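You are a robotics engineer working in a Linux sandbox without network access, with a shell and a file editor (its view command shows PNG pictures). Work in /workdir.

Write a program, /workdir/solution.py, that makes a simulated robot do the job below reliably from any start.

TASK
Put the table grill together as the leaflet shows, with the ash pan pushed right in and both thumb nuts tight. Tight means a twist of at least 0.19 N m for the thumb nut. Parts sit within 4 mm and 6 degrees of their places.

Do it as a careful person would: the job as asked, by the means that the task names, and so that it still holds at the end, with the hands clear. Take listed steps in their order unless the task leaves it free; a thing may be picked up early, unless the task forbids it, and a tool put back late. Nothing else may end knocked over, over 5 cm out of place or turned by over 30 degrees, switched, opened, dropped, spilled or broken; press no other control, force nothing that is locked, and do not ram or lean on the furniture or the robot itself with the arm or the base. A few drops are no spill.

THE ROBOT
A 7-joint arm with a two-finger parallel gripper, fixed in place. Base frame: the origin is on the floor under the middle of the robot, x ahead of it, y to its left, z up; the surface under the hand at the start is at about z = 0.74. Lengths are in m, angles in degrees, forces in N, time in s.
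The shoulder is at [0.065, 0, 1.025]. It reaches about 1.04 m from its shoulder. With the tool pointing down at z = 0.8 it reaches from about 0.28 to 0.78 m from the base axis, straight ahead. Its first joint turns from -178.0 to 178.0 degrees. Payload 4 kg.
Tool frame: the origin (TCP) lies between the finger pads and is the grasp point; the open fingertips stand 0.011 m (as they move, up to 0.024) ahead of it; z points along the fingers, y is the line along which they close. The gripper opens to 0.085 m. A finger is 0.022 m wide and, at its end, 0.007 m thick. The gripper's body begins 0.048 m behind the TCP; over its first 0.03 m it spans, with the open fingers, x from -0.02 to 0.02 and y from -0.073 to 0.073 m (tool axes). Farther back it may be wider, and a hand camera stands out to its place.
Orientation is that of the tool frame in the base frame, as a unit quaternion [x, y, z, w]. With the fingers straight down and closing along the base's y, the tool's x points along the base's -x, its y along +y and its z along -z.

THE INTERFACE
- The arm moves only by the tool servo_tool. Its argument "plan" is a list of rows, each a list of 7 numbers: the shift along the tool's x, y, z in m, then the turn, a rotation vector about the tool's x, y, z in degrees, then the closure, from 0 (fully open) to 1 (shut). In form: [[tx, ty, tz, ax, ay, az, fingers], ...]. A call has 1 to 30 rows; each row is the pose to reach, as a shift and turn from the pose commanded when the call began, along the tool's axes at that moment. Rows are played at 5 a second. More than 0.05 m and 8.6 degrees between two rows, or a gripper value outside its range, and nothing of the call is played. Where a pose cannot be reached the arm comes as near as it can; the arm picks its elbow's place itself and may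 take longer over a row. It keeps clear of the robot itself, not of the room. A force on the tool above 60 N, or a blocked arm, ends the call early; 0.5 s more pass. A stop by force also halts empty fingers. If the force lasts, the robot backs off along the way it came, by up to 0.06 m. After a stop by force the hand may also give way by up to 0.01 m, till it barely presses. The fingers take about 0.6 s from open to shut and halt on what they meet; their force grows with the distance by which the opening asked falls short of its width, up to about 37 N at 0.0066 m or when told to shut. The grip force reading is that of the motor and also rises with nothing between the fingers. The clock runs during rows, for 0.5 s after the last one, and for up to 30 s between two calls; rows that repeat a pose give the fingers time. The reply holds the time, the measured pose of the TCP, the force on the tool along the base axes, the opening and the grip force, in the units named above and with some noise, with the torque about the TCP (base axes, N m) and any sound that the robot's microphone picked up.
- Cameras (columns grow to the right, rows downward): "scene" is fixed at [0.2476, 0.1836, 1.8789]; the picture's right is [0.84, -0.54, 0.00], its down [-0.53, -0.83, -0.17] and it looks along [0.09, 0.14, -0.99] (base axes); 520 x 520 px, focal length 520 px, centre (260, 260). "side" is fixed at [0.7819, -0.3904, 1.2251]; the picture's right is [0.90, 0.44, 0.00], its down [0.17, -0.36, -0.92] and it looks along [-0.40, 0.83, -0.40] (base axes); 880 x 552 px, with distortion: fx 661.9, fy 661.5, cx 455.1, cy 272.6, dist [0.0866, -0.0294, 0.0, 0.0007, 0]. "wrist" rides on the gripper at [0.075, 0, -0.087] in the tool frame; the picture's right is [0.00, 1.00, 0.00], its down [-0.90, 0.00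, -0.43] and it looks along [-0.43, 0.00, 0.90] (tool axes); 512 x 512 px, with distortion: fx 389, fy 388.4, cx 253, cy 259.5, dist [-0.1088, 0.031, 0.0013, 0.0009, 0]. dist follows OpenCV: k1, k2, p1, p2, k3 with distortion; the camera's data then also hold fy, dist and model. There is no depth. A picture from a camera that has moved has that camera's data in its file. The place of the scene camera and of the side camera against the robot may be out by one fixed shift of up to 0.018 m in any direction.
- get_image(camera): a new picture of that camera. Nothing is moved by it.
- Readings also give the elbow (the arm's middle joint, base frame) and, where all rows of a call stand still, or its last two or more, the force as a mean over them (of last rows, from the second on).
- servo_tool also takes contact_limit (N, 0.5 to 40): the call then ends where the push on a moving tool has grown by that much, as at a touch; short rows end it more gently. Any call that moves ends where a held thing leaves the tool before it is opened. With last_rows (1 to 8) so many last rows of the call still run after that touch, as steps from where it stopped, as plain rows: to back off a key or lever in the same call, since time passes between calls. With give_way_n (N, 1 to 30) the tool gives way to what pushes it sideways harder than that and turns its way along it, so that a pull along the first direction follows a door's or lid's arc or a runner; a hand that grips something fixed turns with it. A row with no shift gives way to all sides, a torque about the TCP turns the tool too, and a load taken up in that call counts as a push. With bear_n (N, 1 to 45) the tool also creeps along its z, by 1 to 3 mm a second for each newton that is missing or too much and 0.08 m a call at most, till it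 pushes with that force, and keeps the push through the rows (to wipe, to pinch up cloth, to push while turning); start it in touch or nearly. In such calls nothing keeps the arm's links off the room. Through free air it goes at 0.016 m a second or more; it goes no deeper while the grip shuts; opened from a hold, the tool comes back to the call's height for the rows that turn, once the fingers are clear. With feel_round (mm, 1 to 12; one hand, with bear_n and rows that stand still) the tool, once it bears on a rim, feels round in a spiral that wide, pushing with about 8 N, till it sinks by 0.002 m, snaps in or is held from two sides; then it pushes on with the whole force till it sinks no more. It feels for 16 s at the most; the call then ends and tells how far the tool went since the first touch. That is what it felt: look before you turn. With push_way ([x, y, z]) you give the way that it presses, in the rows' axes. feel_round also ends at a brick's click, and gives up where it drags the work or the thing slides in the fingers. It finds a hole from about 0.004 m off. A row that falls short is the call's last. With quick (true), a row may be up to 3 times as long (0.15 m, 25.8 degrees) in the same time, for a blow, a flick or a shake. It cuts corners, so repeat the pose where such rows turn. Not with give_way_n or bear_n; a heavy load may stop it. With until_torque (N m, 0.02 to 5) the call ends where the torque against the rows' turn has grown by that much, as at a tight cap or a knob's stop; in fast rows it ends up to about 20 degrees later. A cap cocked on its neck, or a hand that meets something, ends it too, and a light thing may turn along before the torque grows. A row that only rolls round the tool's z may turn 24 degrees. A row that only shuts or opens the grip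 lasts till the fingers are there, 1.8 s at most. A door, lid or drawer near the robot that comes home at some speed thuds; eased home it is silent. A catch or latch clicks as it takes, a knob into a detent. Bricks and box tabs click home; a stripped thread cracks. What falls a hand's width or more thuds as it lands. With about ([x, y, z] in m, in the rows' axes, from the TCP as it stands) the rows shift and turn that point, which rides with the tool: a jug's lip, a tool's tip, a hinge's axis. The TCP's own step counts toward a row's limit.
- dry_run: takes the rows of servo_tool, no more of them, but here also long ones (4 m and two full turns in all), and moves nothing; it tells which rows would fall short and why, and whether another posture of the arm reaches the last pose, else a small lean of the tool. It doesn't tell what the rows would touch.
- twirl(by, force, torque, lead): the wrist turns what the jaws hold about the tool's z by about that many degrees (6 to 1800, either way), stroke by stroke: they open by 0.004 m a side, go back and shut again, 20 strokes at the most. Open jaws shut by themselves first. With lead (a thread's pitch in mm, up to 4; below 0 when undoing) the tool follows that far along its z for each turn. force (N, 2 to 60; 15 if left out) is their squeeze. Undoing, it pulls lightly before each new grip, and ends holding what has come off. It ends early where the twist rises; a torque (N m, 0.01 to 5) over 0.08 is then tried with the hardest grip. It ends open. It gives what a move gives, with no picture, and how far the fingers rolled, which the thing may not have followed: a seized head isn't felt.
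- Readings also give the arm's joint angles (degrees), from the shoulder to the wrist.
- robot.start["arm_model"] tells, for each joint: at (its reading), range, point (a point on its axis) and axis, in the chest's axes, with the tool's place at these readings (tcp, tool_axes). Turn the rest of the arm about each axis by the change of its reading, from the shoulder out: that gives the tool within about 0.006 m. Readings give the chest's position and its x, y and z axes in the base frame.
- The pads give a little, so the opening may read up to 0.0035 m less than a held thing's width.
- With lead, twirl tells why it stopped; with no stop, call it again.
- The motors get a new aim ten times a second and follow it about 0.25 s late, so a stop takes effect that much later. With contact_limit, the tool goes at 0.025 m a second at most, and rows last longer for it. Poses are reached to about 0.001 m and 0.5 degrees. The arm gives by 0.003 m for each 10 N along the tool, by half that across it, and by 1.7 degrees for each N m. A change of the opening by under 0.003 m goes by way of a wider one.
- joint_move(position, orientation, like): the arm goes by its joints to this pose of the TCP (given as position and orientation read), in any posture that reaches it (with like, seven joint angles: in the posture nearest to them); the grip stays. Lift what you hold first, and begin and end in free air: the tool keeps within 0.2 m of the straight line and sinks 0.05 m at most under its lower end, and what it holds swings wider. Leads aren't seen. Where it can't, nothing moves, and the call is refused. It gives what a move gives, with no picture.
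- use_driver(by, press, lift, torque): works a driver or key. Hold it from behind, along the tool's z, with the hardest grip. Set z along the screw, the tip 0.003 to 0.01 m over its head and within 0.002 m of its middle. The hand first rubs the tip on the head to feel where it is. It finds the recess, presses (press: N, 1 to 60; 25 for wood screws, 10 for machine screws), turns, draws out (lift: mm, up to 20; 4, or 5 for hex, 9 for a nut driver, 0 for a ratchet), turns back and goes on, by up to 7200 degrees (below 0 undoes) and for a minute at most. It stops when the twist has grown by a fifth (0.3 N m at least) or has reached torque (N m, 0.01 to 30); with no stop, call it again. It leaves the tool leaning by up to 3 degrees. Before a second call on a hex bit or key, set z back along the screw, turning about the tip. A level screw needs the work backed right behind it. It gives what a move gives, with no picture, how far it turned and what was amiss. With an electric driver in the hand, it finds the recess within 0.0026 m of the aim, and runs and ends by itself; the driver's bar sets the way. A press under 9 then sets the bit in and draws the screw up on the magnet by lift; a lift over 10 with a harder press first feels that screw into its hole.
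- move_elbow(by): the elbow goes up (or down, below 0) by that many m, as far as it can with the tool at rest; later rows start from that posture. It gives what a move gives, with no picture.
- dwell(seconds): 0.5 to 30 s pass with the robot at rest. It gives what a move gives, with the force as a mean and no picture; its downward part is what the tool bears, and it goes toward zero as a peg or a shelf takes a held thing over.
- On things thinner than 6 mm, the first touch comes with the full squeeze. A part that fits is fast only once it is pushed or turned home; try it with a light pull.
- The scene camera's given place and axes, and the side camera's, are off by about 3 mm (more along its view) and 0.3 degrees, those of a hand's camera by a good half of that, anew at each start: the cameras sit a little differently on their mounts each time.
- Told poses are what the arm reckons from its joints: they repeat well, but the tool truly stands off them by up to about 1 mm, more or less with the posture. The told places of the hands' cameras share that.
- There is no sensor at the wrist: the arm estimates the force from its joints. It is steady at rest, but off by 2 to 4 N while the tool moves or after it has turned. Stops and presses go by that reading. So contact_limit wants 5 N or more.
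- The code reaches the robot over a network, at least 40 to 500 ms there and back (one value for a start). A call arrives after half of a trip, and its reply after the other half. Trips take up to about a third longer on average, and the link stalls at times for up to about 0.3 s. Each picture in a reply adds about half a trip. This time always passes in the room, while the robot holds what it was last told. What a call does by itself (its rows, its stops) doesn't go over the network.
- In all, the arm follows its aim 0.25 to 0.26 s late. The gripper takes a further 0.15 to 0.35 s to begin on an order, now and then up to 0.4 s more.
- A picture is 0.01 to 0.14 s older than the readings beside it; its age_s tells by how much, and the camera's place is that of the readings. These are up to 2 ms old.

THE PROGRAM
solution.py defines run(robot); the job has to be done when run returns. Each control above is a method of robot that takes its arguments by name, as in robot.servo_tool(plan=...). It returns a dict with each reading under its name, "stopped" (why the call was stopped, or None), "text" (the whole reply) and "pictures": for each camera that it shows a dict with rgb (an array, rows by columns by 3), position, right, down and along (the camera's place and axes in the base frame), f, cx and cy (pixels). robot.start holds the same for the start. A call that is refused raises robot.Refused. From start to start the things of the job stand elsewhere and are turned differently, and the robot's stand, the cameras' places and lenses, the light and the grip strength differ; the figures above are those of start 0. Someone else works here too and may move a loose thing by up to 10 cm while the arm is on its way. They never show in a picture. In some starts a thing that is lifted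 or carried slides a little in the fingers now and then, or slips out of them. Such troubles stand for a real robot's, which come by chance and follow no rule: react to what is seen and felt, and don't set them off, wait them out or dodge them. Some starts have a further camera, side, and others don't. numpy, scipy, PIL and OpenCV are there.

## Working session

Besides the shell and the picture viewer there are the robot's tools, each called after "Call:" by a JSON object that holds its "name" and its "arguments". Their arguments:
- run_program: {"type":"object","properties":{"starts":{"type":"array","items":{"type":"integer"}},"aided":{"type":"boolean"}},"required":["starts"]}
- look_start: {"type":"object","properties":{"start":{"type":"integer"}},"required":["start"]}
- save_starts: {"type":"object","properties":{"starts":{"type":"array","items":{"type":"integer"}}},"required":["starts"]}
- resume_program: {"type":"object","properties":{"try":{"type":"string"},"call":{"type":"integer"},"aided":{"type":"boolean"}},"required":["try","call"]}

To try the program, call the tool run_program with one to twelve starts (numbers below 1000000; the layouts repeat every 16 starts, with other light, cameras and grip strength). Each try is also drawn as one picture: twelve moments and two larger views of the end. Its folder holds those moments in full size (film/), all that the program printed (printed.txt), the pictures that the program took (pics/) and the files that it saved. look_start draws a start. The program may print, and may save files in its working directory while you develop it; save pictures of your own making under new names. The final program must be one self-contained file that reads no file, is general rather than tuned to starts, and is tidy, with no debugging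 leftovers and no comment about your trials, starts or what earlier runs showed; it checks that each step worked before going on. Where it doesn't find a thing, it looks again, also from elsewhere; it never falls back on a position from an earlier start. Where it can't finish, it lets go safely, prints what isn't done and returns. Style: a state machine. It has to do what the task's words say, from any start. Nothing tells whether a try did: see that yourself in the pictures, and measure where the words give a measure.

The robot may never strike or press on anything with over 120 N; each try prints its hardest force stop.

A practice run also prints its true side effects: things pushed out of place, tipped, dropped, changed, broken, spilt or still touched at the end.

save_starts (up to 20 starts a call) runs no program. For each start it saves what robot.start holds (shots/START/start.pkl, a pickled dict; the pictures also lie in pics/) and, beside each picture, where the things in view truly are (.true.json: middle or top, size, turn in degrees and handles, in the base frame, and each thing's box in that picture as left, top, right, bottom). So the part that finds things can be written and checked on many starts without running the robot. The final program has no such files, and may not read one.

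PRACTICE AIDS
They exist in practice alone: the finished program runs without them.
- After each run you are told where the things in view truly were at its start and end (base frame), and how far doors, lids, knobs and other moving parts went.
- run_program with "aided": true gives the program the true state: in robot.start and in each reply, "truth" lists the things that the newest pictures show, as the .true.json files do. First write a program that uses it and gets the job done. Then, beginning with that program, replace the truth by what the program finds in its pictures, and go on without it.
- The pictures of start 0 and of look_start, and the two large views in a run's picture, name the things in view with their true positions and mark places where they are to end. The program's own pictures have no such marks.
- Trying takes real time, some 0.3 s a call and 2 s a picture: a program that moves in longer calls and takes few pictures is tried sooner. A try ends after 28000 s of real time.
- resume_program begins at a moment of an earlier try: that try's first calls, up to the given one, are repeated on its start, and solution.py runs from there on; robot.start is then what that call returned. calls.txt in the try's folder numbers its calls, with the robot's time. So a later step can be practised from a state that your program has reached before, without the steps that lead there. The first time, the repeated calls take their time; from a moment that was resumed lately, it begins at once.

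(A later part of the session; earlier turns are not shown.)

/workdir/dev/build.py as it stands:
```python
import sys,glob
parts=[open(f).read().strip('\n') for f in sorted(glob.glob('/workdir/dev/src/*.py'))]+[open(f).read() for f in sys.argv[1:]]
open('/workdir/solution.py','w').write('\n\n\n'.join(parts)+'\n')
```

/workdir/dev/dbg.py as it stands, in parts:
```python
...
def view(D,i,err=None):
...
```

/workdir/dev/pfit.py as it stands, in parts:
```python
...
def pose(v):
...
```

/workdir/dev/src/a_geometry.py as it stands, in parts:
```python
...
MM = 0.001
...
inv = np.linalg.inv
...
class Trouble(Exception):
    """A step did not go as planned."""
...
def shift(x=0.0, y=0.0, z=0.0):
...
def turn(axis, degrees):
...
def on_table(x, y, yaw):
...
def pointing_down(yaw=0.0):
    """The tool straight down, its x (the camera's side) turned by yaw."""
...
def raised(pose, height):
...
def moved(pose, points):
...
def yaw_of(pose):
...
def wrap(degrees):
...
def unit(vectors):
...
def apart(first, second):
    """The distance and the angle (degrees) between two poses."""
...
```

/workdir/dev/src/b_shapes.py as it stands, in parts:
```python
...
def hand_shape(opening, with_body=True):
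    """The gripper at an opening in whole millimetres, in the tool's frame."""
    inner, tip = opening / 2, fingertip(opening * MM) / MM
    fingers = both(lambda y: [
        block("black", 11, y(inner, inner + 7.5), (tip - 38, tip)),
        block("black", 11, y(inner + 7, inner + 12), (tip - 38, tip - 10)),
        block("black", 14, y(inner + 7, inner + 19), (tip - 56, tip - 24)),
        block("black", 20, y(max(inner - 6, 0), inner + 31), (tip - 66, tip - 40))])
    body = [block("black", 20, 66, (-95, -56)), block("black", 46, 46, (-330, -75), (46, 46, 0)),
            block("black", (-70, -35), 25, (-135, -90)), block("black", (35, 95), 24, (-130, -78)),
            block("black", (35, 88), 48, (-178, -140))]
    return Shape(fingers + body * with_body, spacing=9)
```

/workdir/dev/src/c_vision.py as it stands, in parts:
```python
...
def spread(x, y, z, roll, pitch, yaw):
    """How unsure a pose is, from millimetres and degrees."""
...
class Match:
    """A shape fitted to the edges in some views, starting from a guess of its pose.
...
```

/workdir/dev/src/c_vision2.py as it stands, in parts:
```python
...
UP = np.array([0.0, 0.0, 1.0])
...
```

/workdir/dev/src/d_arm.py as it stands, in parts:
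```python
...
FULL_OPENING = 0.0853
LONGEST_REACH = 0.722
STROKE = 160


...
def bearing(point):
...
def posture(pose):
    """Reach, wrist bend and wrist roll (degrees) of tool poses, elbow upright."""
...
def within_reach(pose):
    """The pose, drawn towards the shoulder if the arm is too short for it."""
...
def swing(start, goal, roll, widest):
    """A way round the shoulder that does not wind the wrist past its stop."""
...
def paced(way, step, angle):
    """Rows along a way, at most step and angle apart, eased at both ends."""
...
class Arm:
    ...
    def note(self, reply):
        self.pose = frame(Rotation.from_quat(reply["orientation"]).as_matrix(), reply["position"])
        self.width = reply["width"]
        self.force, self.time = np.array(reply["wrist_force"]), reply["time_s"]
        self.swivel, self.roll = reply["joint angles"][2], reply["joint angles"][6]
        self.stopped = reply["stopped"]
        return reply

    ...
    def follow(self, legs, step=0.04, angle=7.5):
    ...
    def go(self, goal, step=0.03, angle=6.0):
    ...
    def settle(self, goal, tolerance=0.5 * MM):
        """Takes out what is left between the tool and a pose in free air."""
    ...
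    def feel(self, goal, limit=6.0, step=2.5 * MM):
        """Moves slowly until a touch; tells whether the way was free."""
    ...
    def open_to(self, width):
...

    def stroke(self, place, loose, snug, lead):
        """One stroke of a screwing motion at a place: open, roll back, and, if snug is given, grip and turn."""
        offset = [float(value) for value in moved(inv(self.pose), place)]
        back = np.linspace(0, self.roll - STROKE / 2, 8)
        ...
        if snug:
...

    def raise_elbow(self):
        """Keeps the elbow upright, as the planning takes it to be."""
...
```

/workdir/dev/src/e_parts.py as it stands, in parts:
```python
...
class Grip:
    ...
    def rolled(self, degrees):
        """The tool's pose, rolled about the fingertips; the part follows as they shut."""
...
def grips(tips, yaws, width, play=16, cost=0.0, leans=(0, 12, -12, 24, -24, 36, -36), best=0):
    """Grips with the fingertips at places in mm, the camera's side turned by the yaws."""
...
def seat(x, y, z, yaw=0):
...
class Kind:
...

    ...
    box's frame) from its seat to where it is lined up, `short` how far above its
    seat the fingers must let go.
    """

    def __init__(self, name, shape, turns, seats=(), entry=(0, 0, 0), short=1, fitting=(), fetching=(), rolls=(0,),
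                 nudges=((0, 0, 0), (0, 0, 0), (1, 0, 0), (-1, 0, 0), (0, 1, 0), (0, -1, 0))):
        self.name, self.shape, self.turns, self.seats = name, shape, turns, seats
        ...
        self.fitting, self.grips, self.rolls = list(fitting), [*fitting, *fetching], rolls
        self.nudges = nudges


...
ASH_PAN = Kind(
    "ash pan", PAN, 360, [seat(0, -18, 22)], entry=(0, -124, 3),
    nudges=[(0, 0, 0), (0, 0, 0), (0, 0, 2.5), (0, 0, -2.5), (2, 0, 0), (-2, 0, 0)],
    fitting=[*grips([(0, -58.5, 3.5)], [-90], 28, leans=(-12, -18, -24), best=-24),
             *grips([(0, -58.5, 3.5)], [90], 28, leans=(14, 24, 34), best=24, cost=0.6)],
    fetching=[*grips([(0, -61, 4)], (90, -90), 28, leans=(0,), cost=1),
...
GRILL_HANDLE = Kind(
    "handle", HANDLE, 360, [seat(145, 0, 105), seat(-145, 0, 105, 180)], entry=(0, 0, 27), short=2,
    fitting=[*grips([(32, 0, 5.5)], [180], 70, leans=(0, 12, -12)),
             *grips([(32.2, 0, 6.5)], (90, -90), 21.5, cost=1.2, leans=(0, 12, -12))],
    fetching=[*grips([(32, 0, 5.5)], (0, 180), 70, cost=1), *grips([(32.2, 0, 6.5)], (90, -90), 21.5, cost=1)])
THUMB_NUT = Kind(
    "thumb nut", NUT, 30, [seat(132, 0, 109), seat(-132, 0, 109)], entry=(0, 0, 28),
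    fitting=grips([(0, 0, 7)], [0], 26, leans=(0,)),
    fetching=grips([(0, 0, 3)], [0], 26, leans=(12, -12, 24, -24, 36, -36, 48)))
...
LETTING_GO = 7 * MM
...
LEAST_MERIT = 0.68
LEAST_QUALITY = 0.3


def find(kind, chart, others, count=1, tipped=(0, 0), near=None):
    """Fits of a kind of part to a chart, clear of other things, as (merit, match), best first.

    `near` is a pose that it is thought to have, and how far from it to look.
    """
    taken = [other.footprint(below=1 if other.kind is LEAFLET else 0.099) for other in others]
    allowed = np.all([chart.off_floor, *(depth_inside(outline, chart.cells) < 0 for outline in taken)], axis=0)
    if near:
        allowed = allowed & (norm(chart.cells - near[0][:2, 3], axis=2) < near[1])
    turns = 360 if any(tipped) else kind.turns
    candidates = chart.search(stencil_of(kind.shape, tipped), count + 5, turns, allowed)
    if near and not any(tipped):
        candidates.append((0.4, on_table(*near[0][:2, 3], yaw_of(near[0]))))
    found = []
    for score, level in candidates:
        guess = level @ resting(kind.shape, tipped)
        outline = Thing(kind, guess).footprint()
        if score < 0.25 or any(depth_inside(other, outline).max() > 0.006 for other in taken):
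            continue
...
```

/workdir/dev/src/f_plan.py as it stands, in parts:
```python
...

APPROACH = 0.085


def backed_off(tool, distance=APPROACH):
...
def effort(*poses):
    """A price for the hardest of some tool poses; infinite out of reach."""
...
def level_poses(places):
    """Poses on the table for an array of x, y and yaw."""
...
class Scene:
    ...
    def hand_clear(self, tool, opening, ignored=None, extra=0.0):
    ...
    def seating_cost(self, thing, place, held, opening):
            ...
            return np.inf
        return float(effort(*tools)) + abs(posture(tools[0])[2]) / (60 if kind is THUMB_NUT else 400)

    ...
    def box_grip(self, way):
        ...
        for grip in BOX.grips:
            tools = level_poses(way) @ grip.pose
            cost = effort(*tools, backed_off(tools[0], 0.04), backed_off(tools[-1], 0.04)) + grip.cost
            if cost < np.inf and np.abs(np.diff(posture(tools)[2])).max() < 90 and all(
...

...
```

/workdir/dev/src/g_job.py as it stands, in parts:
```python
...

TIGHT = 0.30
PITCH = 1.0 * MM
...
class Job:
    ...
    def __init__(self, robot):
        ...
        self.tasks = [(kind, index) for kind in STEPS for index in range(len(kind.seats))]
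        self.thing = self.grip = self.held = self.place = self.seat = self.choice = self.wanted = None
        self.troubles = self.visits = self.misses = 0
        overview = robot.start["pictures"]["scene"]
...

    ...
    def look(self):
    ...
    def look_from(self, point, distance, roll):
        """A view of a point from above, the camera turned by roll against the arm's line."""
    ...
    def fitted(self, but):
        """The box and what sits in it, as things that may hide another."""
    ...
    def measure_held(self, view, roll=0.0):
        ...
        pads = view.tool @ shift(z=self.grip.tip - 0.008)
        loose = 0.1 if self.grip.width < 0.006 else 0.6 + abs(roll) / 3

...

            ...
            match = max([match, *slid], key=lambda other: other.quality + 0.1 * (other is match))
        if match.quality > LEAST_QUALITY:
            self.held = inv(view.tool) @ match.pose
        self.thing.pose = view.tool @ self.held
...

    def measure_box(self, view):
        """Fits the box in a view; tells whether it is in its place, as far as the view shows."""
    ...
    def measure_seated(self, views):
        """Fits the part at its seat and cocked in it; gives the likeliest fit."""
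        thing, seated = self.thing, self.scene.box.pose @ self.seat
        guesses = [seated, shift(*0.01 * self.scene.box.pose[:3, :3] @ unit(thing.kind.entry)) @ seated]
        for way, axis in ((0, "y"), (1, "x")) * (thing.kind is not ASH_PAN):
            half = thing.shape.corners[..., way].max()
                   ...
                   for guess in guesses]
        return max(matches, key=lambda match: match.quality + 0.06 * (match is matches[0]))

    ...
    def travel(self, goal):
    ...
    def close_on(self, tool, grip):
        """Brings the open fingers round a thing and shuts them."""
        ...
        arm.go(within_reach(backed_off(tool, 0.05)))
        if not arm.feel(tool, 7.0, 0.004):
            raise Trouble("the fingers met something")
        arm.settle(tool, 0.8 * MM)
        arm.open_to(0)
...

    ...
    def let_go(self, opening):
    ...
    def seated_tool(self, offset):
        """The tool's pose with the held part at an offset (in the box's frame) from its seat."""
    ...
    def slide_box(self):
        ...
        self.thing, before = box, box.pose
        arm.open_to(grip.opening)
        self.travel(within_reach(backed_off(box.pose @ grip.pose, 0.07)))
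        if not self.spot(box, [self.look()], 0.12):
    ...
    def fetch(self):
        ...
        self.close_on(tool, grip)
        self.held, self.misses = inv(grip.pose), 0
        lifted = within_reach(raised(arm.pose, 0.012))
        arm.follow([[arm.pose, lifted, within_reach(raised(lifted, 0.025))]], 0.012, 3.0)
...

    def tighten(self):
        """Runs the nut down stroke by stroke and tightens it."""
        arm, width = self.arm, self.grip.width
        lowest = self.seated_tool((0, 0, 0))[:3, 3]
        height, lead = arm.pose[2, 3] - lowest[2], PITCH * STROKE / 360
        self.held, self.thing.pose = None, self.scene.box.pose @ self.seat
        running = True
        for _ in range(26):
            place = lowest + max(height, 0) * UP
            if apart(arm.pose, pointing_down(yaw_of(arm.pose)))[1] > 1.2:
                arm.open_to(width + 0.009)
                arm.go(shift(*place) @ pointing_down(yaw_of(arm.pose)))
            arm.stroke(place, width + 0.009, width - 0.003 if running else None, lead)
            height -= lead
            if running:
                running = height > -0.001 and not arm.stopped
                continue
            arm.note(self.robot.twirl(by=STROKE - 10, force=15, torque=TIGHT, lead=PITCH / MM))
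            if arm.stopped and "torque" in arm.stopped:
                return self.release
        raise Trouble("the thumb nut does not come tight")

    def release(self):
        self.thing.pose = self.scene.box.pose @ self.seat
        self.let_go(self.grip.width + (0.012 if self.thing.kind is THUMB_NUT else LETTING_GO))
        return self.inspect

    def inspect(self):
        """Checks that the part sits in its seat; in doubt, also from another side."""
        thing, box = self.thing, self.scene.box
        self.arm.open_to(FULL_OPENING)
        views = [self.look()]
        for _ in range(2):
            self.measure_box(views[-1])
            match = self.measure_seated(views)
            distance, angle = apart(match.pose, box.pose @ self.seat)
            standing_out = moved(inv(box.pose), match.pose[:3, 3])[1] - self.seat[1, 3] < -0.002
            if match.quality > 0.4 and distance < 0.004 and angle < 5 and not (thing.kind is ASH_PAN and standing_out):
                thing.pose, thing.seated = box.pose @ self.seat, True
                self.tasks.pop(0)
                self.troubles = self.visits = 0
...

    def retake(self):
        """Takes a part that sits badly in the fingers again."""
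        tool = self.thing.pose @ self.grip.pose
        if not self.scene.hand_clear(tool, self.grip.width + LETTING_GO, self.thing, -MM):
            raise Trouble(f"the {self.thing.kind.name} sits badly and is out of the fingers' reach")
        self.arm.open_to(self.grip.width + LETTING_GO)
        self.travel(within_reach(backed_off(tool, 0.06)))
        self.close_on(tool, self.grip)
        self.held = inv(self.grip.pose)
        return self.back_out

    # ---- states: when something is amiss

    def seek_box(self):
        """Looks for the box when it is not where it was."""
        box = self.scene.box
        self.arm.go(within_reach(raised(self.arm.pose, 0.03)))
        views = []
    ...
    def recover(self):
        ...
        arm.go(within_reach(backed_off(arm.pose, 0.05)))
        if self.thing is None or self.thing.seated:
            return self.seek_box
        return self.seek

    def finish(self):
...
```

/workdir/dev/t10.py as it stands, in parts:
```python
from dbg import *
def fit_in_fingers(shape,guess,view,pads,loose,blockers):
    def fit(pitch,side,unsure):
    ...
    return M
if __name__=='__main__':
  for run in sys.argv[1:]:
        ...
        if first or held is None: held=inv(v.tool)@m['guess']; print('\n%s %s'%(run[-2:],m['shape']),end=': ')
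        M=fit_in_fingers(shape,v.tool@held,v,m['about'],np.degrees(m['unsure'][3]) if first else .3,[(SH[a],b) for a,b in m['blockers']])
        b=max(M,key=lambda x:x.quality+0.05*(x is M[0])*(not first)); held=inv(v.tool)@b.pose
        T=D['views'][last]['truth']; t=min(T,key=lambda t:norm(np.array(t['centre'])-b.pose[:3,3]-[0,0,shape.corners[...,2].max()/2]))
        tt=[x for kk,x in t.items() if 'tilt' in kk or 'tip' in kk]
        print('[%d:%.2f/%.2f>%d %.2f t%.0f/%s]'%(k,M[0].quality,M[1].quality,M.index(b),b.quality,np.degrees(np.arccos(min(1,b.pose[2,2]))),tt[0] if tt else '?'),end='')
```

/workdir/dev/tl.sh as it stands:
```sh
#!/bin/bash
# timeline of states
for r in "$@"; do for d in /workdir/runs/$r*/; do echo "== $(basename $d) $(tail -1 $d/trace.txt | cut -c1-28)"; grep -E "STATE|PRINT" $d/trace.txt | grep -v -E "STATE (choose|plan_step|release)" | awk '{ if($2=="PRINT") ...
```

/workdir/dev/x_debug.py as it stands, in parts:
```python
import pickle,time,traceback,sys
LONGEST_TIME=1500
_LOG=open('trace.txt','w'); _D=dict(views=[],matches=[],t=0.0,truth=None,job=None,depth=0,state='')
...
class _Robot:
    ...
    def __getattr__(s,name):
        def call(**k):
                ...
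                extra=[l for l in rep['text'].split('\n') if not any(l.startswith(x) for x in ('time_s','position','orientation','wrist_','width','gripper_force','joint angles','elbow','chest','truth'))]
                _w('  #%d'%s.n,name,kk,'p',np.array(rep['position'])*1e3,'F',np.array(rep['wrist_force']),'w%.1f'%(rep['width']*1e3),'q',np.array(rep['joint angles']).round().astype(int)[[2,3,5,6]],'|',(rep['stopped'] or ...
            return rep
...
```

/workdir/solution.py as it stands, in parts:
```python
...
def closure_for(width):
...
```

View /tmp/m0.png

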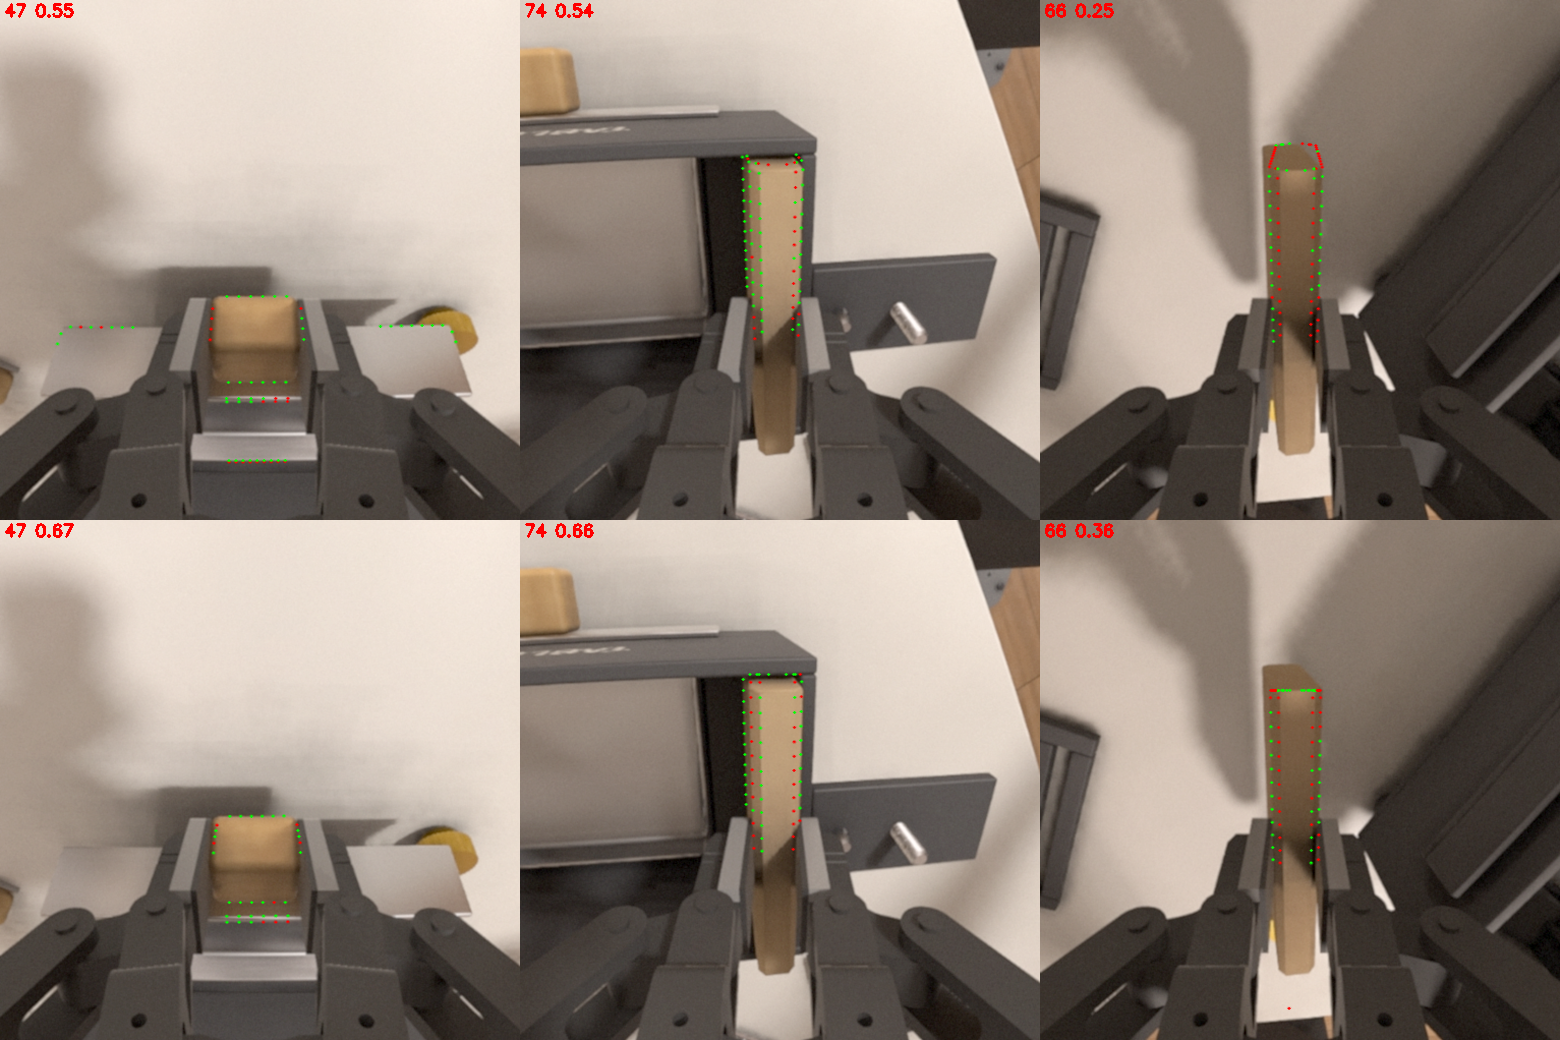

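```bash
cd /workdir/dev; python3 - <<'EOF'
p='src/b_shapes.py'; s=open(p).read()
s=s.replace("y(max(inner - 6, 0), inner + 31)","y(max(inner - 6, min(inner, 14)), inner + 31)")
open(p,'w').write(s)

p='src/d_arm.py'; s=open(p).read()
s=s.replace("STROKE = 160\n","PAD_WIDTH = 0.022\n")
old=s[s.index("    def stroke(self"):s.index("    def raise_elbow")]
s=s.replace(old,'''    def twist_in_fingers(self, thickness):
        """By how many degrees about the vertical a gripped wall has pried the fingers apart."""
        angle = np.arctan2(self.width, PAD_WIDTH) - np.arcsin(thickness / np.hypot(self.width, PAD_WIDTH))
        return np.sign(self.torque[2]) * max(np.degrees(angle), 0)

''')
s=s.replace('''        self.width = reply["width"]
        self.force, self.time = np.array(reply["wrist_force"]), reply["time_s"]
''','''        self.width, self.torque, self.time = reply["width"], reply["wrist_torque"], reply["time_s"]
''')
open(p,'w').write(s)

p='src/e_parts.py'; s=open(p).read()
s=s.replace('''    seat the fingers must let go.
    """

    def __init__(self, name, shape, turns, seats=(), entry=(0, 0, 0), short=1, fitting=(), fetching=(), rolls=(0,),
                 nudges=((0, 0, 0), (0, 0, 0), (1, 0, 0), (-1, 0, 0), (0, 1, 0), (0, -1, 0))):''','''    seat the fingers must let go, `rests` how it may then lie in the seat, and
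    `nudges` the shifts in mm with which it is tried after each miss.
    """

    def __init__(self, name, shape, turns, seats=(), entry=(0, 0, 0), short=1, fitting=(), fetching=(), rolls=(0,),
                 rests=(np.eye(4),), nudges=((0, 0, 0), (0, 0, 0), (1, 0, 0), (-1, 0, 0), (0, 1, 0), (0, -1, 0))):''')
s=s.replace("        self.nudges = nudges\n","        self.rests, self.nudges = rests, nudges\n")
s=s.replace('''entry=(0, 0, 27), short=2,
''','''entry=(0, 0, 27),
    rests=[shift(0.023) @ turn("y", tip) @ shift(-0.023) for tip in (0, 6.5, 12.5)],
''')
s=s.replace('''LEAST_QUALITY = 0.3
''','''LEAST_QUALITY = 0.3


def fit_in_fingers(shape, guess, view, pads, play, blockers):
    """The likeliest fit of a held part: where it was, a little off, or slid far between the pads."""
    def fit(unsure, pitch=0, side=0):
        start = pads @ turn("y", pitch) @ shift(y=side * MM) @ inv(pads) @ guess
        return Match(shape, start, [view], unsure, pads, blockers)

    def likelihood(match):
        distance, angle = apart(pads, match.pose @ inv(guess) @ pads)
        return match.quality * np.sqrt(min(1, match.count / max(matches[0].count, 1))) - 8 * distance - 0.006 * angle

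    steady = spread(0.4, 0.3, 0.4, min(play, 0.3), 0.5, min(play, 0.3))
    matches = [fit(steady), fit(spread(2.2, 0.3, 2.2, play, 3, min(play, 0.6)))]
    if max(match.quality for match in matches) < 0.65:
        matches += [fit(steady, side=side) for side in (-0.6, 0.6)]
    if max(match.quality for match in matches) < 0.5:
        matches += [fit(spread(5, 0.3, 5, play, 3, 0.2), pitch) for pitch in (-24, -12, 0, 12, 24)]
    return max(matches, key=likelihood)
''')
open(p,'w').write(s)

p='src/f_plan.py'; s=open(p).read()
s=s.replace("abs(posture(tools[0])[2]) / (60 if kind is THUMB_NUT else 400)","(abs(roll - FIRST_ROLL) / 60 if kind is THUMB_NUT else abs(roll) / 400)")
s=s.replace("        return float(effort(*tools)) +","        roll = posture(tools[0])[2]\n        return float(effort(*tools)) +")
s=s.replace("APPROACH = 0.085\n","APPROACH = 0.085\nFIRST_ROLL = 60\n")
open(p,'w').write(s)

p='src/g_job.py'; s=open(p).read()
s=s.replace("TIGHT = 0.30","TIGHT = 0.28")
s=s.replace("self.seat = self.choice = self.wanted = None\n","self.seat = None\n        self.choice = self.wanted = self.origin = None\n        self.unchecked = False\n")
old=s[s.index("        loose = 0.1 if self.grip.width"):s.index("        if match.quality > LEAST_QUALITY:\n            self.held")]
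s=s.replace(old,'''        play = 0.1 if self.grip.width < 0.006 else 0.6 + abs(roll) / 3
        match = fit_in_fingers(self.thing.shape, view.tool @ self.held, view, pads, play, self.fitted(self.thing))
''')
old=s[s.index("        guesses = [seated, shift("):s.index("        for way, axis in")]
s=s.replace(old,'''        guesses = [seated @ rest for rest in thing.kind.rests]
        guesses.append(shift(*0.01 * self.scene.box.pose[:3, :3] @ unit(thing.kind.entry)) @ seated)
''')
s=s.replace("0.06 * (match is matches[0]))","0.06 * (matches.index(match) < len(thing.kind.rests)))")
s=s.replace('''        if not arm.feel(tool, 7.0, 0.004):
            raise Trouble("the fingers met something")
''','''        if not any(arm.feel(tool, 7.0, 0.004) or apart(arm.pose, tool)[0] < 0.002 for _ in range(2)):
            raise Trouble("the fingers met something")
''')
old=s[s.index("        tools = level_poses(way) @ grip.pose\n"):s.index("        arm.open_to(grip.opening)\n        arm.go(within_reach(raised(arm.pose, 0.1)))")]
s=s.replace(old,'''        self.scene.slides += 1
        tools = paced(list(raised(box.pose @ inv(level_poses(way[0])) @ level_poses(way) @ grip.pose, 0.003)), 0.025, 12)
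        lag = 0.0
        for tool in tools + tools[-1:] * 2:
            arm.go(tool @ turn("z", lag), 0.008, 2.5)
            lag = arm.twist_in_fingers(grip.width)
            led = arm.pose @ turn("z", -lag) @ inv(grip.pose)
            box.pose = on_table(*led[:2, 3], yaw_of(led))
        arm.go(box.pose @ grip.pose, 0.008, 4.0)
''')
s=s.replace("        self.held, self.misses = inv(grip.pose), 0\n","        self.held, self.origin, self.misses = inv(grip.pose), tool @ inv(grip.rolled(roll)), 0\n")
old=s[s.index("    def tighten(self):"):s.index("    def retake(self):")]
s=s.replace(old,'''    def tighten(self):
        """Runs the nut down, two turns at a time, until it holds the twist with two fresh grips."""
        arm, lowest = self.arm, self.seated_tool((0, 0, 0))[:3, 3]
        height, held_twist = arm.pose[2, 3] - lowest[2], 0
        self.held, self.thing.pose, self.unchecked = None, self.scene.box.pose @ self.seat, True
        for _ in range(9):
            arm.note(self.robot.twirl(by=720, force=15, torque=TIGHT, lead=PITCH / MM))
            if arm.stopped and "torque" not in arm.stopped:
                break
            held_twist = held_twist + 1 if arm.stopped else 0
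            if held_twist == 2:
                self.tight = True
                return self.release
            height = max(height - 2 * PITCH * (not arm.stopped), 0)
            tool = shift(*lowest + height * UP) @ pointing_down(bearing(lowest) + FIRST_ROLL)
            arm.follow([swing(arm.pose, tool, arm.roll, 1.0)], 0.01, 7.5)
            arm.raise_elbow()
            arm.settle(tool, MM)
        raise Trouble("the thumb nut does not come tight")

    def release(self):
        self.thing.pose, self.unchecked = self.scene.box.pose @ self.seat, True
        self.let_go(self.grip.width + (0.012 if self.thing.kind is THUMB_NUT else LETTING_GO))
        return self.inspect

    def inspect(self):
        """Checks that the part sits in its seat; in doubt, also from other sides."""
        thing, box, kind = self.thing, self.scene.box, self.thing.kind
        self.arm.open_to(FULL_OPENING)
        side, views = posture(self.arm.pose)[2], []
        for turned in (0, 100, 190):
            views.append(self.look_from(thing.pose[:3, 3] + 0.02 * UP, 0.13, wrap(side - np.copysign(turned, side)))
                         if turned else self.look())
            self.measure_box(views[-1])
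            match = self.measure_seated(views)
            errors = [apart(match.pose, box.pose @ self.seat @ rest) for rest in kind.rests]
            standing_out = moved(inv(box.pose), match.pose[:3, 3])[1] - self.seat[1, 3] < -0.002
            if (match.quality > 0.4 and any(distance < 0.004 and angle < 5 for distance, angle in errors)
                    and not (kind is ASH_PAN and standing_out) and (kind is not THUMB_NUT or self.tight)):
                thing.pose, thing.seated = box.pose @ self.seat, True
                self.tasks.pop(0)
                self.troubles, self.visits, self.unchecked, self.tight = 0, 0, False, False
                return self.choose
        if match.quality <= 0.4:
            self.unchecked = False
            raise Trouble(f"the {kind.name} is not in its seat")
        thing.pose = match.pose
        return self.retake

''')
s=s.replace("        self.unchecked = False\n        self.troubles = self.visits = self.misses","        self.unchecked = self.tight = False\n        self.troubles = self.visits = self.misses")
old=s[s.index("    def retake(self):"):s.index("    # ---- states: when something is amiss")]
s=s.replace(old,'''    def retake(self):
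        """Takes a part that sits badly in the fingers again, with the tool as it was at the seat."""
        thing, grip = self.thing, self.grip
        self.troubles += 1
        tool = self.scene.box.pose @ self.seat @ grip.pose
        tips = moved(thing.pose @ grip.pose, grip.tip * UP)
        tool = shift(*tips - moved(tool, grip.tip * UP)) @ tool
        if not self.scene.hand_clear(tool, grip.width + LETTING_GO, thing, -MM):
            raise Trouble(f"the {thing.kind.name} sits badly and is out of the fingers' reach")
        self.arm.open_to(grip.width + LETTING_GO)
        self.travel(within_reach(backed_off(tool, 0.06)))
        self.close_on(tool, grip)
        self.held, self.unchecked = inv(tool) @ thing.pose, False
        on_thread = thing.kind is THUMB_NUT and apart(thing.pose, self.scene.box.pose @ self.seat)[0] < 0.007
        return self.tighten if on_thread else self.back_out

''')
s=s.replace('''        if self.thing is None or self.thing.seated:
            return self.seek_box
        return self.seek
''','''        if self.thing is None or self.thing.seated:
            return self.seek_box
        return self.inspect if self.unchecked else self.seek
''')
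open(p,'w').write(s)
p='x_debug.py'; s=open(p).read()
s=s.replace("'F',np.array(rep['wrist_force']),","'F',np.array(rep['wrist_force']),'T%.2f'%rep['wrist_torque'][2],")
open(p,'w').write(s)
p='t10.py'; s=open(p).read()
a=s.index("def fit_in"); b=s.index("if __name__")
s=s[:a]+s[b:]
s=s.replace("        M=fit_in_fingers","        b=fit_in_fingers").replace("b=max(M,key=lambda x:x.quality+0.05*(x is M[0])*(not first)); ","")
s=s.replace("'[%d:%.2f/%.2f>%d %.2f t%.0f/%s]'%(k,M[0].quality,M[1].quality,M.index(b),b.quality,","'[%.2f t%.0f/%s]'%(b.quality,")
open(p,'w').write(s)
EOF
timeout 500 python3 t10.py 009_start34 009_start42 | cut -c1-200; grep -n "arm.force\|\.force" src/*.py
```

```text
34 handle: [0.80 t0/0][0.82 t0/0]
34 pan: [0.72 t0/0][0.75 t0/1]
34 brick: [0.67 t0/0][0.77 t1/1][0.72 t1/1]
34 brick: [0.60 t0/0][0.68 t1/0]
34 brick: [0.70 t0/0][0.77 t0/1][0.79 t1/1]
34 grate: [0.65 t0/0][0.58 t1/0][0.61 t1/1]
34 handle: [0.81 t1/1][0.72 t0/0][0.76 t1/0][0.71 t1/1][0.77 t1/1][0.68 t1/1][0.78 t1/0][0.53 t3/4][0.67 t6/4][0.72 t6/4]
34 handle: [0.80 t0/0][0.77 t0/0][0.77 t4/5][0.79 t5/6][0.78 t6/7][0.80 t6/7][0.77 t8/9][0.77 t6/8][0.82 t5/4][0.79 t0/0][0.80 t1/0]
34 handle: [0.80 t0/0][0.78 t1/0][0.79 t0/1]
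34 nut: [0.79 t0/0][0.72 t1/0]
34 nut: [0.77 t0/0][0.76 t0/0]
34 nut: [0.62 t0/0][0.79 t0/1]
42 handle: [0.67 t0/0][0.67 t0/0]
42 pan: [0.57 t0/0][0.50 t0/1]
42 brick: [0.69 t0/0][0.63 t1/0][0.61 t0/1]
42 brick: [0.53 t1/1][0.56 t1/1][0.54 t1/1]
42 grate: [0.54 t0/0][0.57 t0/1][0.52 t0/0]
42 handle: [0.79 t0/0][0.65 t0/0][0.69 t1/0]
42 handle: [0.77 t0/0][0.66 t0/0][0.72 t0/1][0.72 t0/0][0.73 t0/0][0.73 t1/1][0.70 t0/1][0.76 t1/1]
42 handle: [0.80 t0/0][0.62 t0/0][0.60 t2/2][0.62 t1/0][0.61 t0/0][0.70 t1/0][0.66 t1/0][0.78 t1/1]
42 handle: [0.80 t0/0][0.66 t0/0][0.63 t0/0][0.68 t1/0][0.64 t1/1][0.65 t1/0][0.59 t1/0][0.80 t1/1]
42 handle: [0.77 t0/0][0.67 t0/0][0.69 t1/0]
```

```bash
cd /workdir/dev; python3 - <<'EOF'
p='src/g_job.py'; s=open(p).read()
s=s.replace('''            arm.note(self.robot.twirl(by=720, force=15, torque=TIGHT, lead=PITCH / MM))
''','''            arm.note(self.robot.twirl(by=720, force=15, torque=TIGHT, lead=PITCH / MM))
            arm.closure = closure_for(self.grip.width + 0.009)
''')
open(p,'w').write(s)
EOF
sed -i 's/LONGEST_TIME=1500/LONGEST_TIME=1600/' x_debug.py; python3 build.py x_debug.py; python3 -c "
import ast;ast.parse(open('/workdir/solution.py').read())"; python3 -m pyflakes ../solution.py 2>&1 | head; V=1 timeout 100 python3 t9.py 16:0 25:0; (nohup python3 t9.py 1 2 3 4 5 6 7 8 9 10 11 12 > /tmp/t9.out 2>&1 &)
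```

```text
python3.13: No module named pyflakes
16 0 ok 5s  [ pan l0 4cm]   r r r n n     ir-16 g
25 0 ok 10s  [ndle l0 4cm] BOX[ 0 -3 20] g0 [ pan l0 3cm]   r [rick l12 20cm] r r n n     ir-8 g
```

Call:
{"name": "run_program", "arguments": {"starts": [49,56,50,58], "aided": true}}

```text
start 49: the program ran to its end; ended at 1131 s after 335 calls; force stops 0; side effects: none; picture: runs/012_start49/film.png
truly, at the start (base frame, m): grill fire box middle [0.487, 0.541, 0.801], turned 131.0 degrees; ash pan middle [0.656, 0.265, 0.754], turned -41.0 degrees; coal grate middle [0.381, 0.335, 0.753], turned -170.0 degrees; cooking grid middle [0.242, 0.782, 0.754], turned -50.0 degrees; wind shield middle [0.777, 0.157, 0.787], turned 69.0 degrees; fire brick middle [0.139, 0.65, 0.763], turned -48.0 degrees; grill handle middle [0.071, 0.713, 0.752], turned 175.0 degrees; fire brick middle [0.59, 0.099, 0.763], turned 96.0 degrees; grill handle middle [0.482, 0.183, 0.752], turned -53.0 degrees; thumb nut middle [0.182, 0.505, 0.748], turned -163.0 degrees; thumb nut middle [0.499, 0.283, 0.748], turned 160.0 degrees
truly, at the end (base frame, m): grill fire box middle [0.374, 0.429, 0.801], turned 11.0 degrees; ash pan middle [0.379, 0.408, 0.776], turned 11.0 degrees; coal grate middle [0.375, 0.425, 0.803], turned -169.0 degrees; cooking grid middle [0.376, 0.425, 0.85], turned 11.0 degrees; wind shield middle [0.366, 0.471, 0.862], turned 11.0 degrees; fire brick middle [0.29, 0.41, 0.813], turned 11.0 degrees; grill handle middle [0.232, 0.397, 0.857], turned -169.0 degrees; fire brick middle [0.46, 0.441, 0.813], turned -169.0 degrees; grill handle middle [0.517, 0.453, 0.857], turned 11.0 degrees; thumb nut middle [0.245, 0.4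, 0.857], turned -110.0 degrees; thumb nut middle [0.504, 0.45, 0.857], turned -154.0 degrees
line_up: the arm was stopped: stopped in row 9: the held thing left the tool; the commanded pose is now the measured one
fetch: the arm was stopped: stopped in row 6: the held thing left the tool; the commanded pose is now the measured one
The grill is put together.

start 56: the program ran to its end; ended at 967 s after 308 calls; force stops 0; side effects: none; picture: runs/012_start56/film.png
truly, at the start (base frame, m): grill fire box middle [0.493, 0.441, 0.801], turned 132.0 degrees; ash pan middle [0.479, 0.194, 0.754], turned -49.0 degrees; coal grate middle [0.118, 0.461, 0.753], turned 107.0 degrees; cooking grid middle [0.273, 0.649, 0.754], turned -58.0 degrees; wind shield middle [0.728, 0.175, 0.787], turned -4.0 degrees; fire brick middle [0.118, 0.639, 0.763], turned -140.0 degrees; grill handle middle [0.384, 0.307, 0.752], turned 21.0 degrees; fire brick middle [0.517, 0.0, 0.763], turned -46.0 degrees; grill handle middle [0.431, 0.037, 0.752], turned 139.0 degrees; thumb nut middle [0.217, 0.343, 0.748], turned -3.0 degrees; thumb nut middle [0.276, 0.285, 0.748], turned 36.0 degrees
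truly, at the end (base frame, m): grill fire box middle [0.428, 0.419, 0.801], turned -9.0 degrees; ash pan middle [0.425, 0.396, 0.776], turned -9.0 degrees; coal grate middle [0.428, 0.416, 0.803], turned 170.0 degrees; cooking grid middle [0.428, 0.414, 0.85], turned -9.0 degrees; wind shield middle [0.435, 0.46, 0.862], turned -9.0 degrees; fire brick middle [0.341, 0.427, 0.813], turned 171.0 degrees; grill handle middle [0.284, 0.438, 0.857], turned 172.0 degrees; fire brick middle [0.513, 0.399, 0.813], turned -10.0 degrees; grill handle middle [0.571, 0.391, 0.857], turned -10.0 degrees; thumb nut middle [0.558, 0.393, 0.857], turned -23.0 degrees; thumb nut middle [0.298, 0.436, 0.857], turned 69.0 degrees; table grill leaflet middle [0.529, 0.703, 0.873], turned -44.0 degrees
The grill is put together.

start 50: the program ran to its end; ended at 1426 s after 333 calls; force stops 0; side effects: none; picture: runs/012_start50/film.png
truly, at the start (base frame, m): grill fire box middle [0.407, 0.536, 0.801], turned 132.0 degrees; ash pan middle [0.539, 0.303, 0.754], turned 45.0 degrees; coal grate middle [0.128, 0.644, 0.753], turned -45.0 degrees; cooking grid middle [0.158, 0.828, 0.754], turned 124.0 degrees; wind shield middle [0.717, 0.073, 0.787], turned 126.0 degrees; fire brick middle [-0.027, 0.788, 0.763], turned -149.0 degrees; grill handle middle [0.082, 0.516, 0.752], turned 118.0 degrees; fire brick middle [0.455, 0.117, 0.763], turned 177.0 degrees; grill handle middle [0.34, 0.374, 0.752], turned 73.0 degrees; thumb nut middle [0.275, 0.514, 0.748], turned 126.0 degrees; thumb nut middle [0.423, 0.261, 0.748], turned -80.0 degrees
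truly, at the end (base frame, m): grill fire box middle [0.386, 0.427, 0.801], turned 33.0 degrees; ash pan middle [0.398, 0.409, 0.776], turned 33.0 degrees; coal grate middle [0.388, 0.423, 0.803], turned 33.0 degrees; cooking grid middle [0.389, 0.423, 0.85], turned -147.0 degrees; wind shield middle [0.363, 0.463, 0.862], turned 33.0 degrees; fire brick middle [0.316, 0.377, 0.813], turned -147.0 degrees; grill handle middle [0.511, 0.502, 0.857], turned 33.0 degrees; fire brick middle [0.462, 0.47, 0.813], turned -147.0 degrees; grill handle middle [0.267, 0.345, 0.857], turned -147.0 degrees; thumb nut middle [0.278, 0.352, 0.857], turned 138.0 degrees; thumb nut middle [0.5, 0.495, 0.857], turned -17.0 degrees
The grill is put together.

start 58: the program ran to its end; ended at 1029 s after 341 calls; force stops 0; side effects: none; picture: runs/012_start58/film.png
truly, at the start (base frame, m): grill fire box middle [0.586, 0.409, 0.801], turned 35.0 degrees; ash pan middle [0.63, 0.133, 0.754], turned -36.0 degrees; coal grate middle [0.234, 0.521, 0.753], turned -66.0 degrees; cooking grid middle [0.366, 0.629, 0.754], turned -30.0 degrees; wind shield middle [0.845, 0.298, 0.787], turned -123.0 degrees; fire brick middle [0.361, 0.408, 0.763], turned 138.0 degrees; grill handle middle [0.074, 0.635, 0.752], turned 66.0 degrees; fire brick middle [0.743, -0.025, 0.763], turned 141.0 degrees; grill handle middle [0.385, 0.265, 0.752], turned 45.0 degrees; thumb nut middle [0.3, 0.332, 0.748], turned -127.0 degrees; thumb nut middle [0.428, 0.146, 0.748], turned 70.0 degrees
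truly, at the end (base frame, m): grill fire box middle [0.497, 0.29, 0.801], turned 15.0 degrees; ash pan middle [0.504, 0.268, 0.776], turned 15.0 degrees; coal grate middle [0.499, 0.286, 0.803], turned 15.0 degrees; cooking grid middle [0.498, 0.286, 0.85], turned 16.0 degrees; wind shield middle [0.488, 0.331, 0.862], turned 15.0 degrees; fire brick middle [0.582, 0.31, 0.813], turned -165.0 degrees; grill handle middle [0.359, 0.248, 0.857], turned -165.0 degrees; fire brick middle [0.415, 0.263, 0.813], turned -164.0 degrees; grill handle middle [0.639, 0.324, 0.857], turned 16.0 degrees; thumb nut middle [0.626, 0.32, 0.857], turned -142.0 degrees; thumb nut middle [0.371, 0.251, 0.857], turned 90.0 degrees
fetch: the fingers did not close on the part
The grill is put together.
```

```bash
cd /workdir/dev; cp -r src /workdir/dev/src_012; ./tl.sh 012 | cut -c1-1400; cat /tmp/t9.out; cat ../runs/012_start49/printed.txt | head -5
```

```text
== 012_start49 1130.5 END real 1577 cpu 88 
[None] 0:survey 24:calibrate 55:take_stock 55:arrange [grate] 55:fetch 104:set_aside 118:arrange 118:slide_box [box] 173:arrange [pan] 173:fetch 197:line_up 206:slide_in 226:inspect [brick] 227:fetch 246:line_up 255:lower_in 264:inspect 266:fetch 286:line_up 296:lower_in 305:inspect [grate] 308:fetch 328:line_up 339:lower_in 347:back_out 351:line_up 357:lower_in 370:inspect [handle] 371:fetch 388:line_up 395:lower_in 403:inspect 405:fetch 427:line_up 437:lower_in 445:inspect [nut] 447:fetch 465:line_up 473:start_nut 476:tighten 676:inspect 678:fetch 695:line_up 
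  !!698.3  line_up: the arm was stopped: stopped in row 9: the held thing left the tool; the commanded pose is now the measured one
698:recover 701:seek 707:fetch 728:line_up 739:start_nut 742:tighten 948:inspect [shield] 949:fetch 971:line_up 994:lower_in 1004:inspect [grid] 1006:fetch 
  !!1034.9  fetch: the arm was stopped: stopped in row 6: the held thing left the tool; the commanded pose is now the measured one
1034:recover 1038:seek 1045:fetch 1069:set_aside 1088:fetch 1108:line_up 1117:lower_in 1125:inspect 1127:finish 
  !!1130.5  The grill is put together.

== 012_start50 1426.0 END real 2094 cpu 81 
[None] 0:survey 22:calibrate 54:take_stock 54:arrange [handle] 54:fetch 96:set_aside 107:arrange 107:slide_box [box] 162:arrange [pan] 162:fetch 179:line_up 188:slide_in 205:inspect [brick] 207:fetch 223:line_up 233:lower_in 242:inspect 243:fetch 261:set_aside 272:fetch 286:line_up 296:lower_in 305:inspect [grate] 306:fetch 323:line_up 333:lower_in 345:inspect [handle] 347:fetch 365:line_up 384:lower_in 391:inspect 392:fetch 418:line_up 431:lower_in 437:inspect [nut] 439:fetch 452:line_up 462:start_nut 465:tighten 994:inspect 995:fetch 1010:line_up 1018:start_nut 1021:tighten 1308:inspect [shield] 1310:fetch 1329:line_up 1337:lower_in 1346:inspect [grid] 1348:fetch 1370:set_aside 1387:fetch 1405:line_up 1415:lower_in 1421:inspect 1423:finish 
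  !!1426.0  The grill is put together.

== 012_start56  966.8 END real 1404 cpu 79 
[None] 0:survey 19:calibrate 47:take_stock 47:arrange [handle] 47:fetch 95:set_aside 113:arrange 113:slide_box [box] 175:arrange [pan] 175:fetch 195:set_aside 208:arrange 208:fetch 226:line_up 233:slide_in 250:inspect [brick] 251:fetch 266:line_up 274:lower_in 282:inspect 283:fetch 297:line_up 306:lower_in 314:inspect [grate] 316:fetch 322:fetch 325:fetch 339:line_up 348:lower_in 359:inspect [handle] 361:fetch 377:line_up 390:lower_in 397:inspect 398:fetch 416:line_up 423:lower_in 430:inspect [nut] 431:fetch 448:line_up 456:start_nut 459:tighten 660:inspect 661:fetch 677:line_up 683:start_nut 686:tighten 887:inspect [shield] 889:fetch 907:line_up 916:lower_in 924:inspect [grid] 925:fetch 945:line_up 956:lower_in 962:inspect 963:finish 
  !!966.8  The grill is put together.

== 012_start58 1029.0 END real 1482 cpu 78 
[None] 0:survey 26:calibrate 56:take_stock 56:arrange [handle] 56:fetch 100:set_aside 115:arrange 115:slide_box [box] 154:arrange [pan] 154:fetch 174:line_up 183:slide_in 201:inspect [brick] 202:fetch 219:line_up 228:lower_in 236:inspect 238:fetch 255:line_up 265:lower_in 273:inspect [grate] 275:fetch 
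  !!291.6  fetch: the fingers did not close on the part
291:recover 294:seek 302:fetch 321:line_up 330:lower_in 341:inspect [handle] 343:fetch 358:line_up 367:lower_in 374:inspect 375:fetch 397:line_up 413:lower_in 420:inspect [nut] 421:fetch 436:line_up 445:start_nut 448:tighten 647:inspect 649:fetch 664:line_up 672:start_nut 675:tighten 881:inspect [shield] 882:fetch 902:set_aside 916:fetch 935:line_up 949:lower_in 954:back_out 956:line_up 963:lower_in 968:back_out 970:line_up 975:lower_in 983:inspect [grid] 985:fetch 1004:line_up 1016:lower_in 1024:inspect 1026:finish 
  !!1029.0  The grill is put together.

18 2 ok 18s  [ pan l-18 11cm] BOX[   9  -12 -150] g2 [ pan l0 7cm]   r [rick l12 14cm] r r n n   [ nut l-24 3cm]   i [grid l24 13cm] g
arrange: the cooking grid is in the way and can't be moved
arrange: the cooking grid is in the way and can't be moved
27 5 FAIL 37s  [ pan l0 5cm] TROUBLE TROUBLE GIVEUP
arrange: the cooking grid is in the way and can't be moved
arrange: the cooking grid is in the way and can't be moved
27 7 FAIL 25s  [ndle l0 22cm] TROUBLE TROUBLE GIVEUP
arrange: the cooking grid is in the way and can't be moved
arrange: the cooking grid is in the way and can't be moved
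18 9 FAIL 36s  [ndle l0 34cm] TROUBLE TROUBLE GIVEUP
arrange: the cooking grid is in the way and can't be moved
arrange: the cooking grid is in the way and can't be moved
18 11 FAIL 23s  [ndle l0 16cm] TROUBLE TROUBLE GIVEUP
line_up: the arm was stopped: stopped in row 9: the held thing left the tool; the commanded pose is now the measured one
fetch: the arm was stopped: stopped in row 6: the held thing left the tool; the commanded pose is now the measured one
The grill is put together.
```

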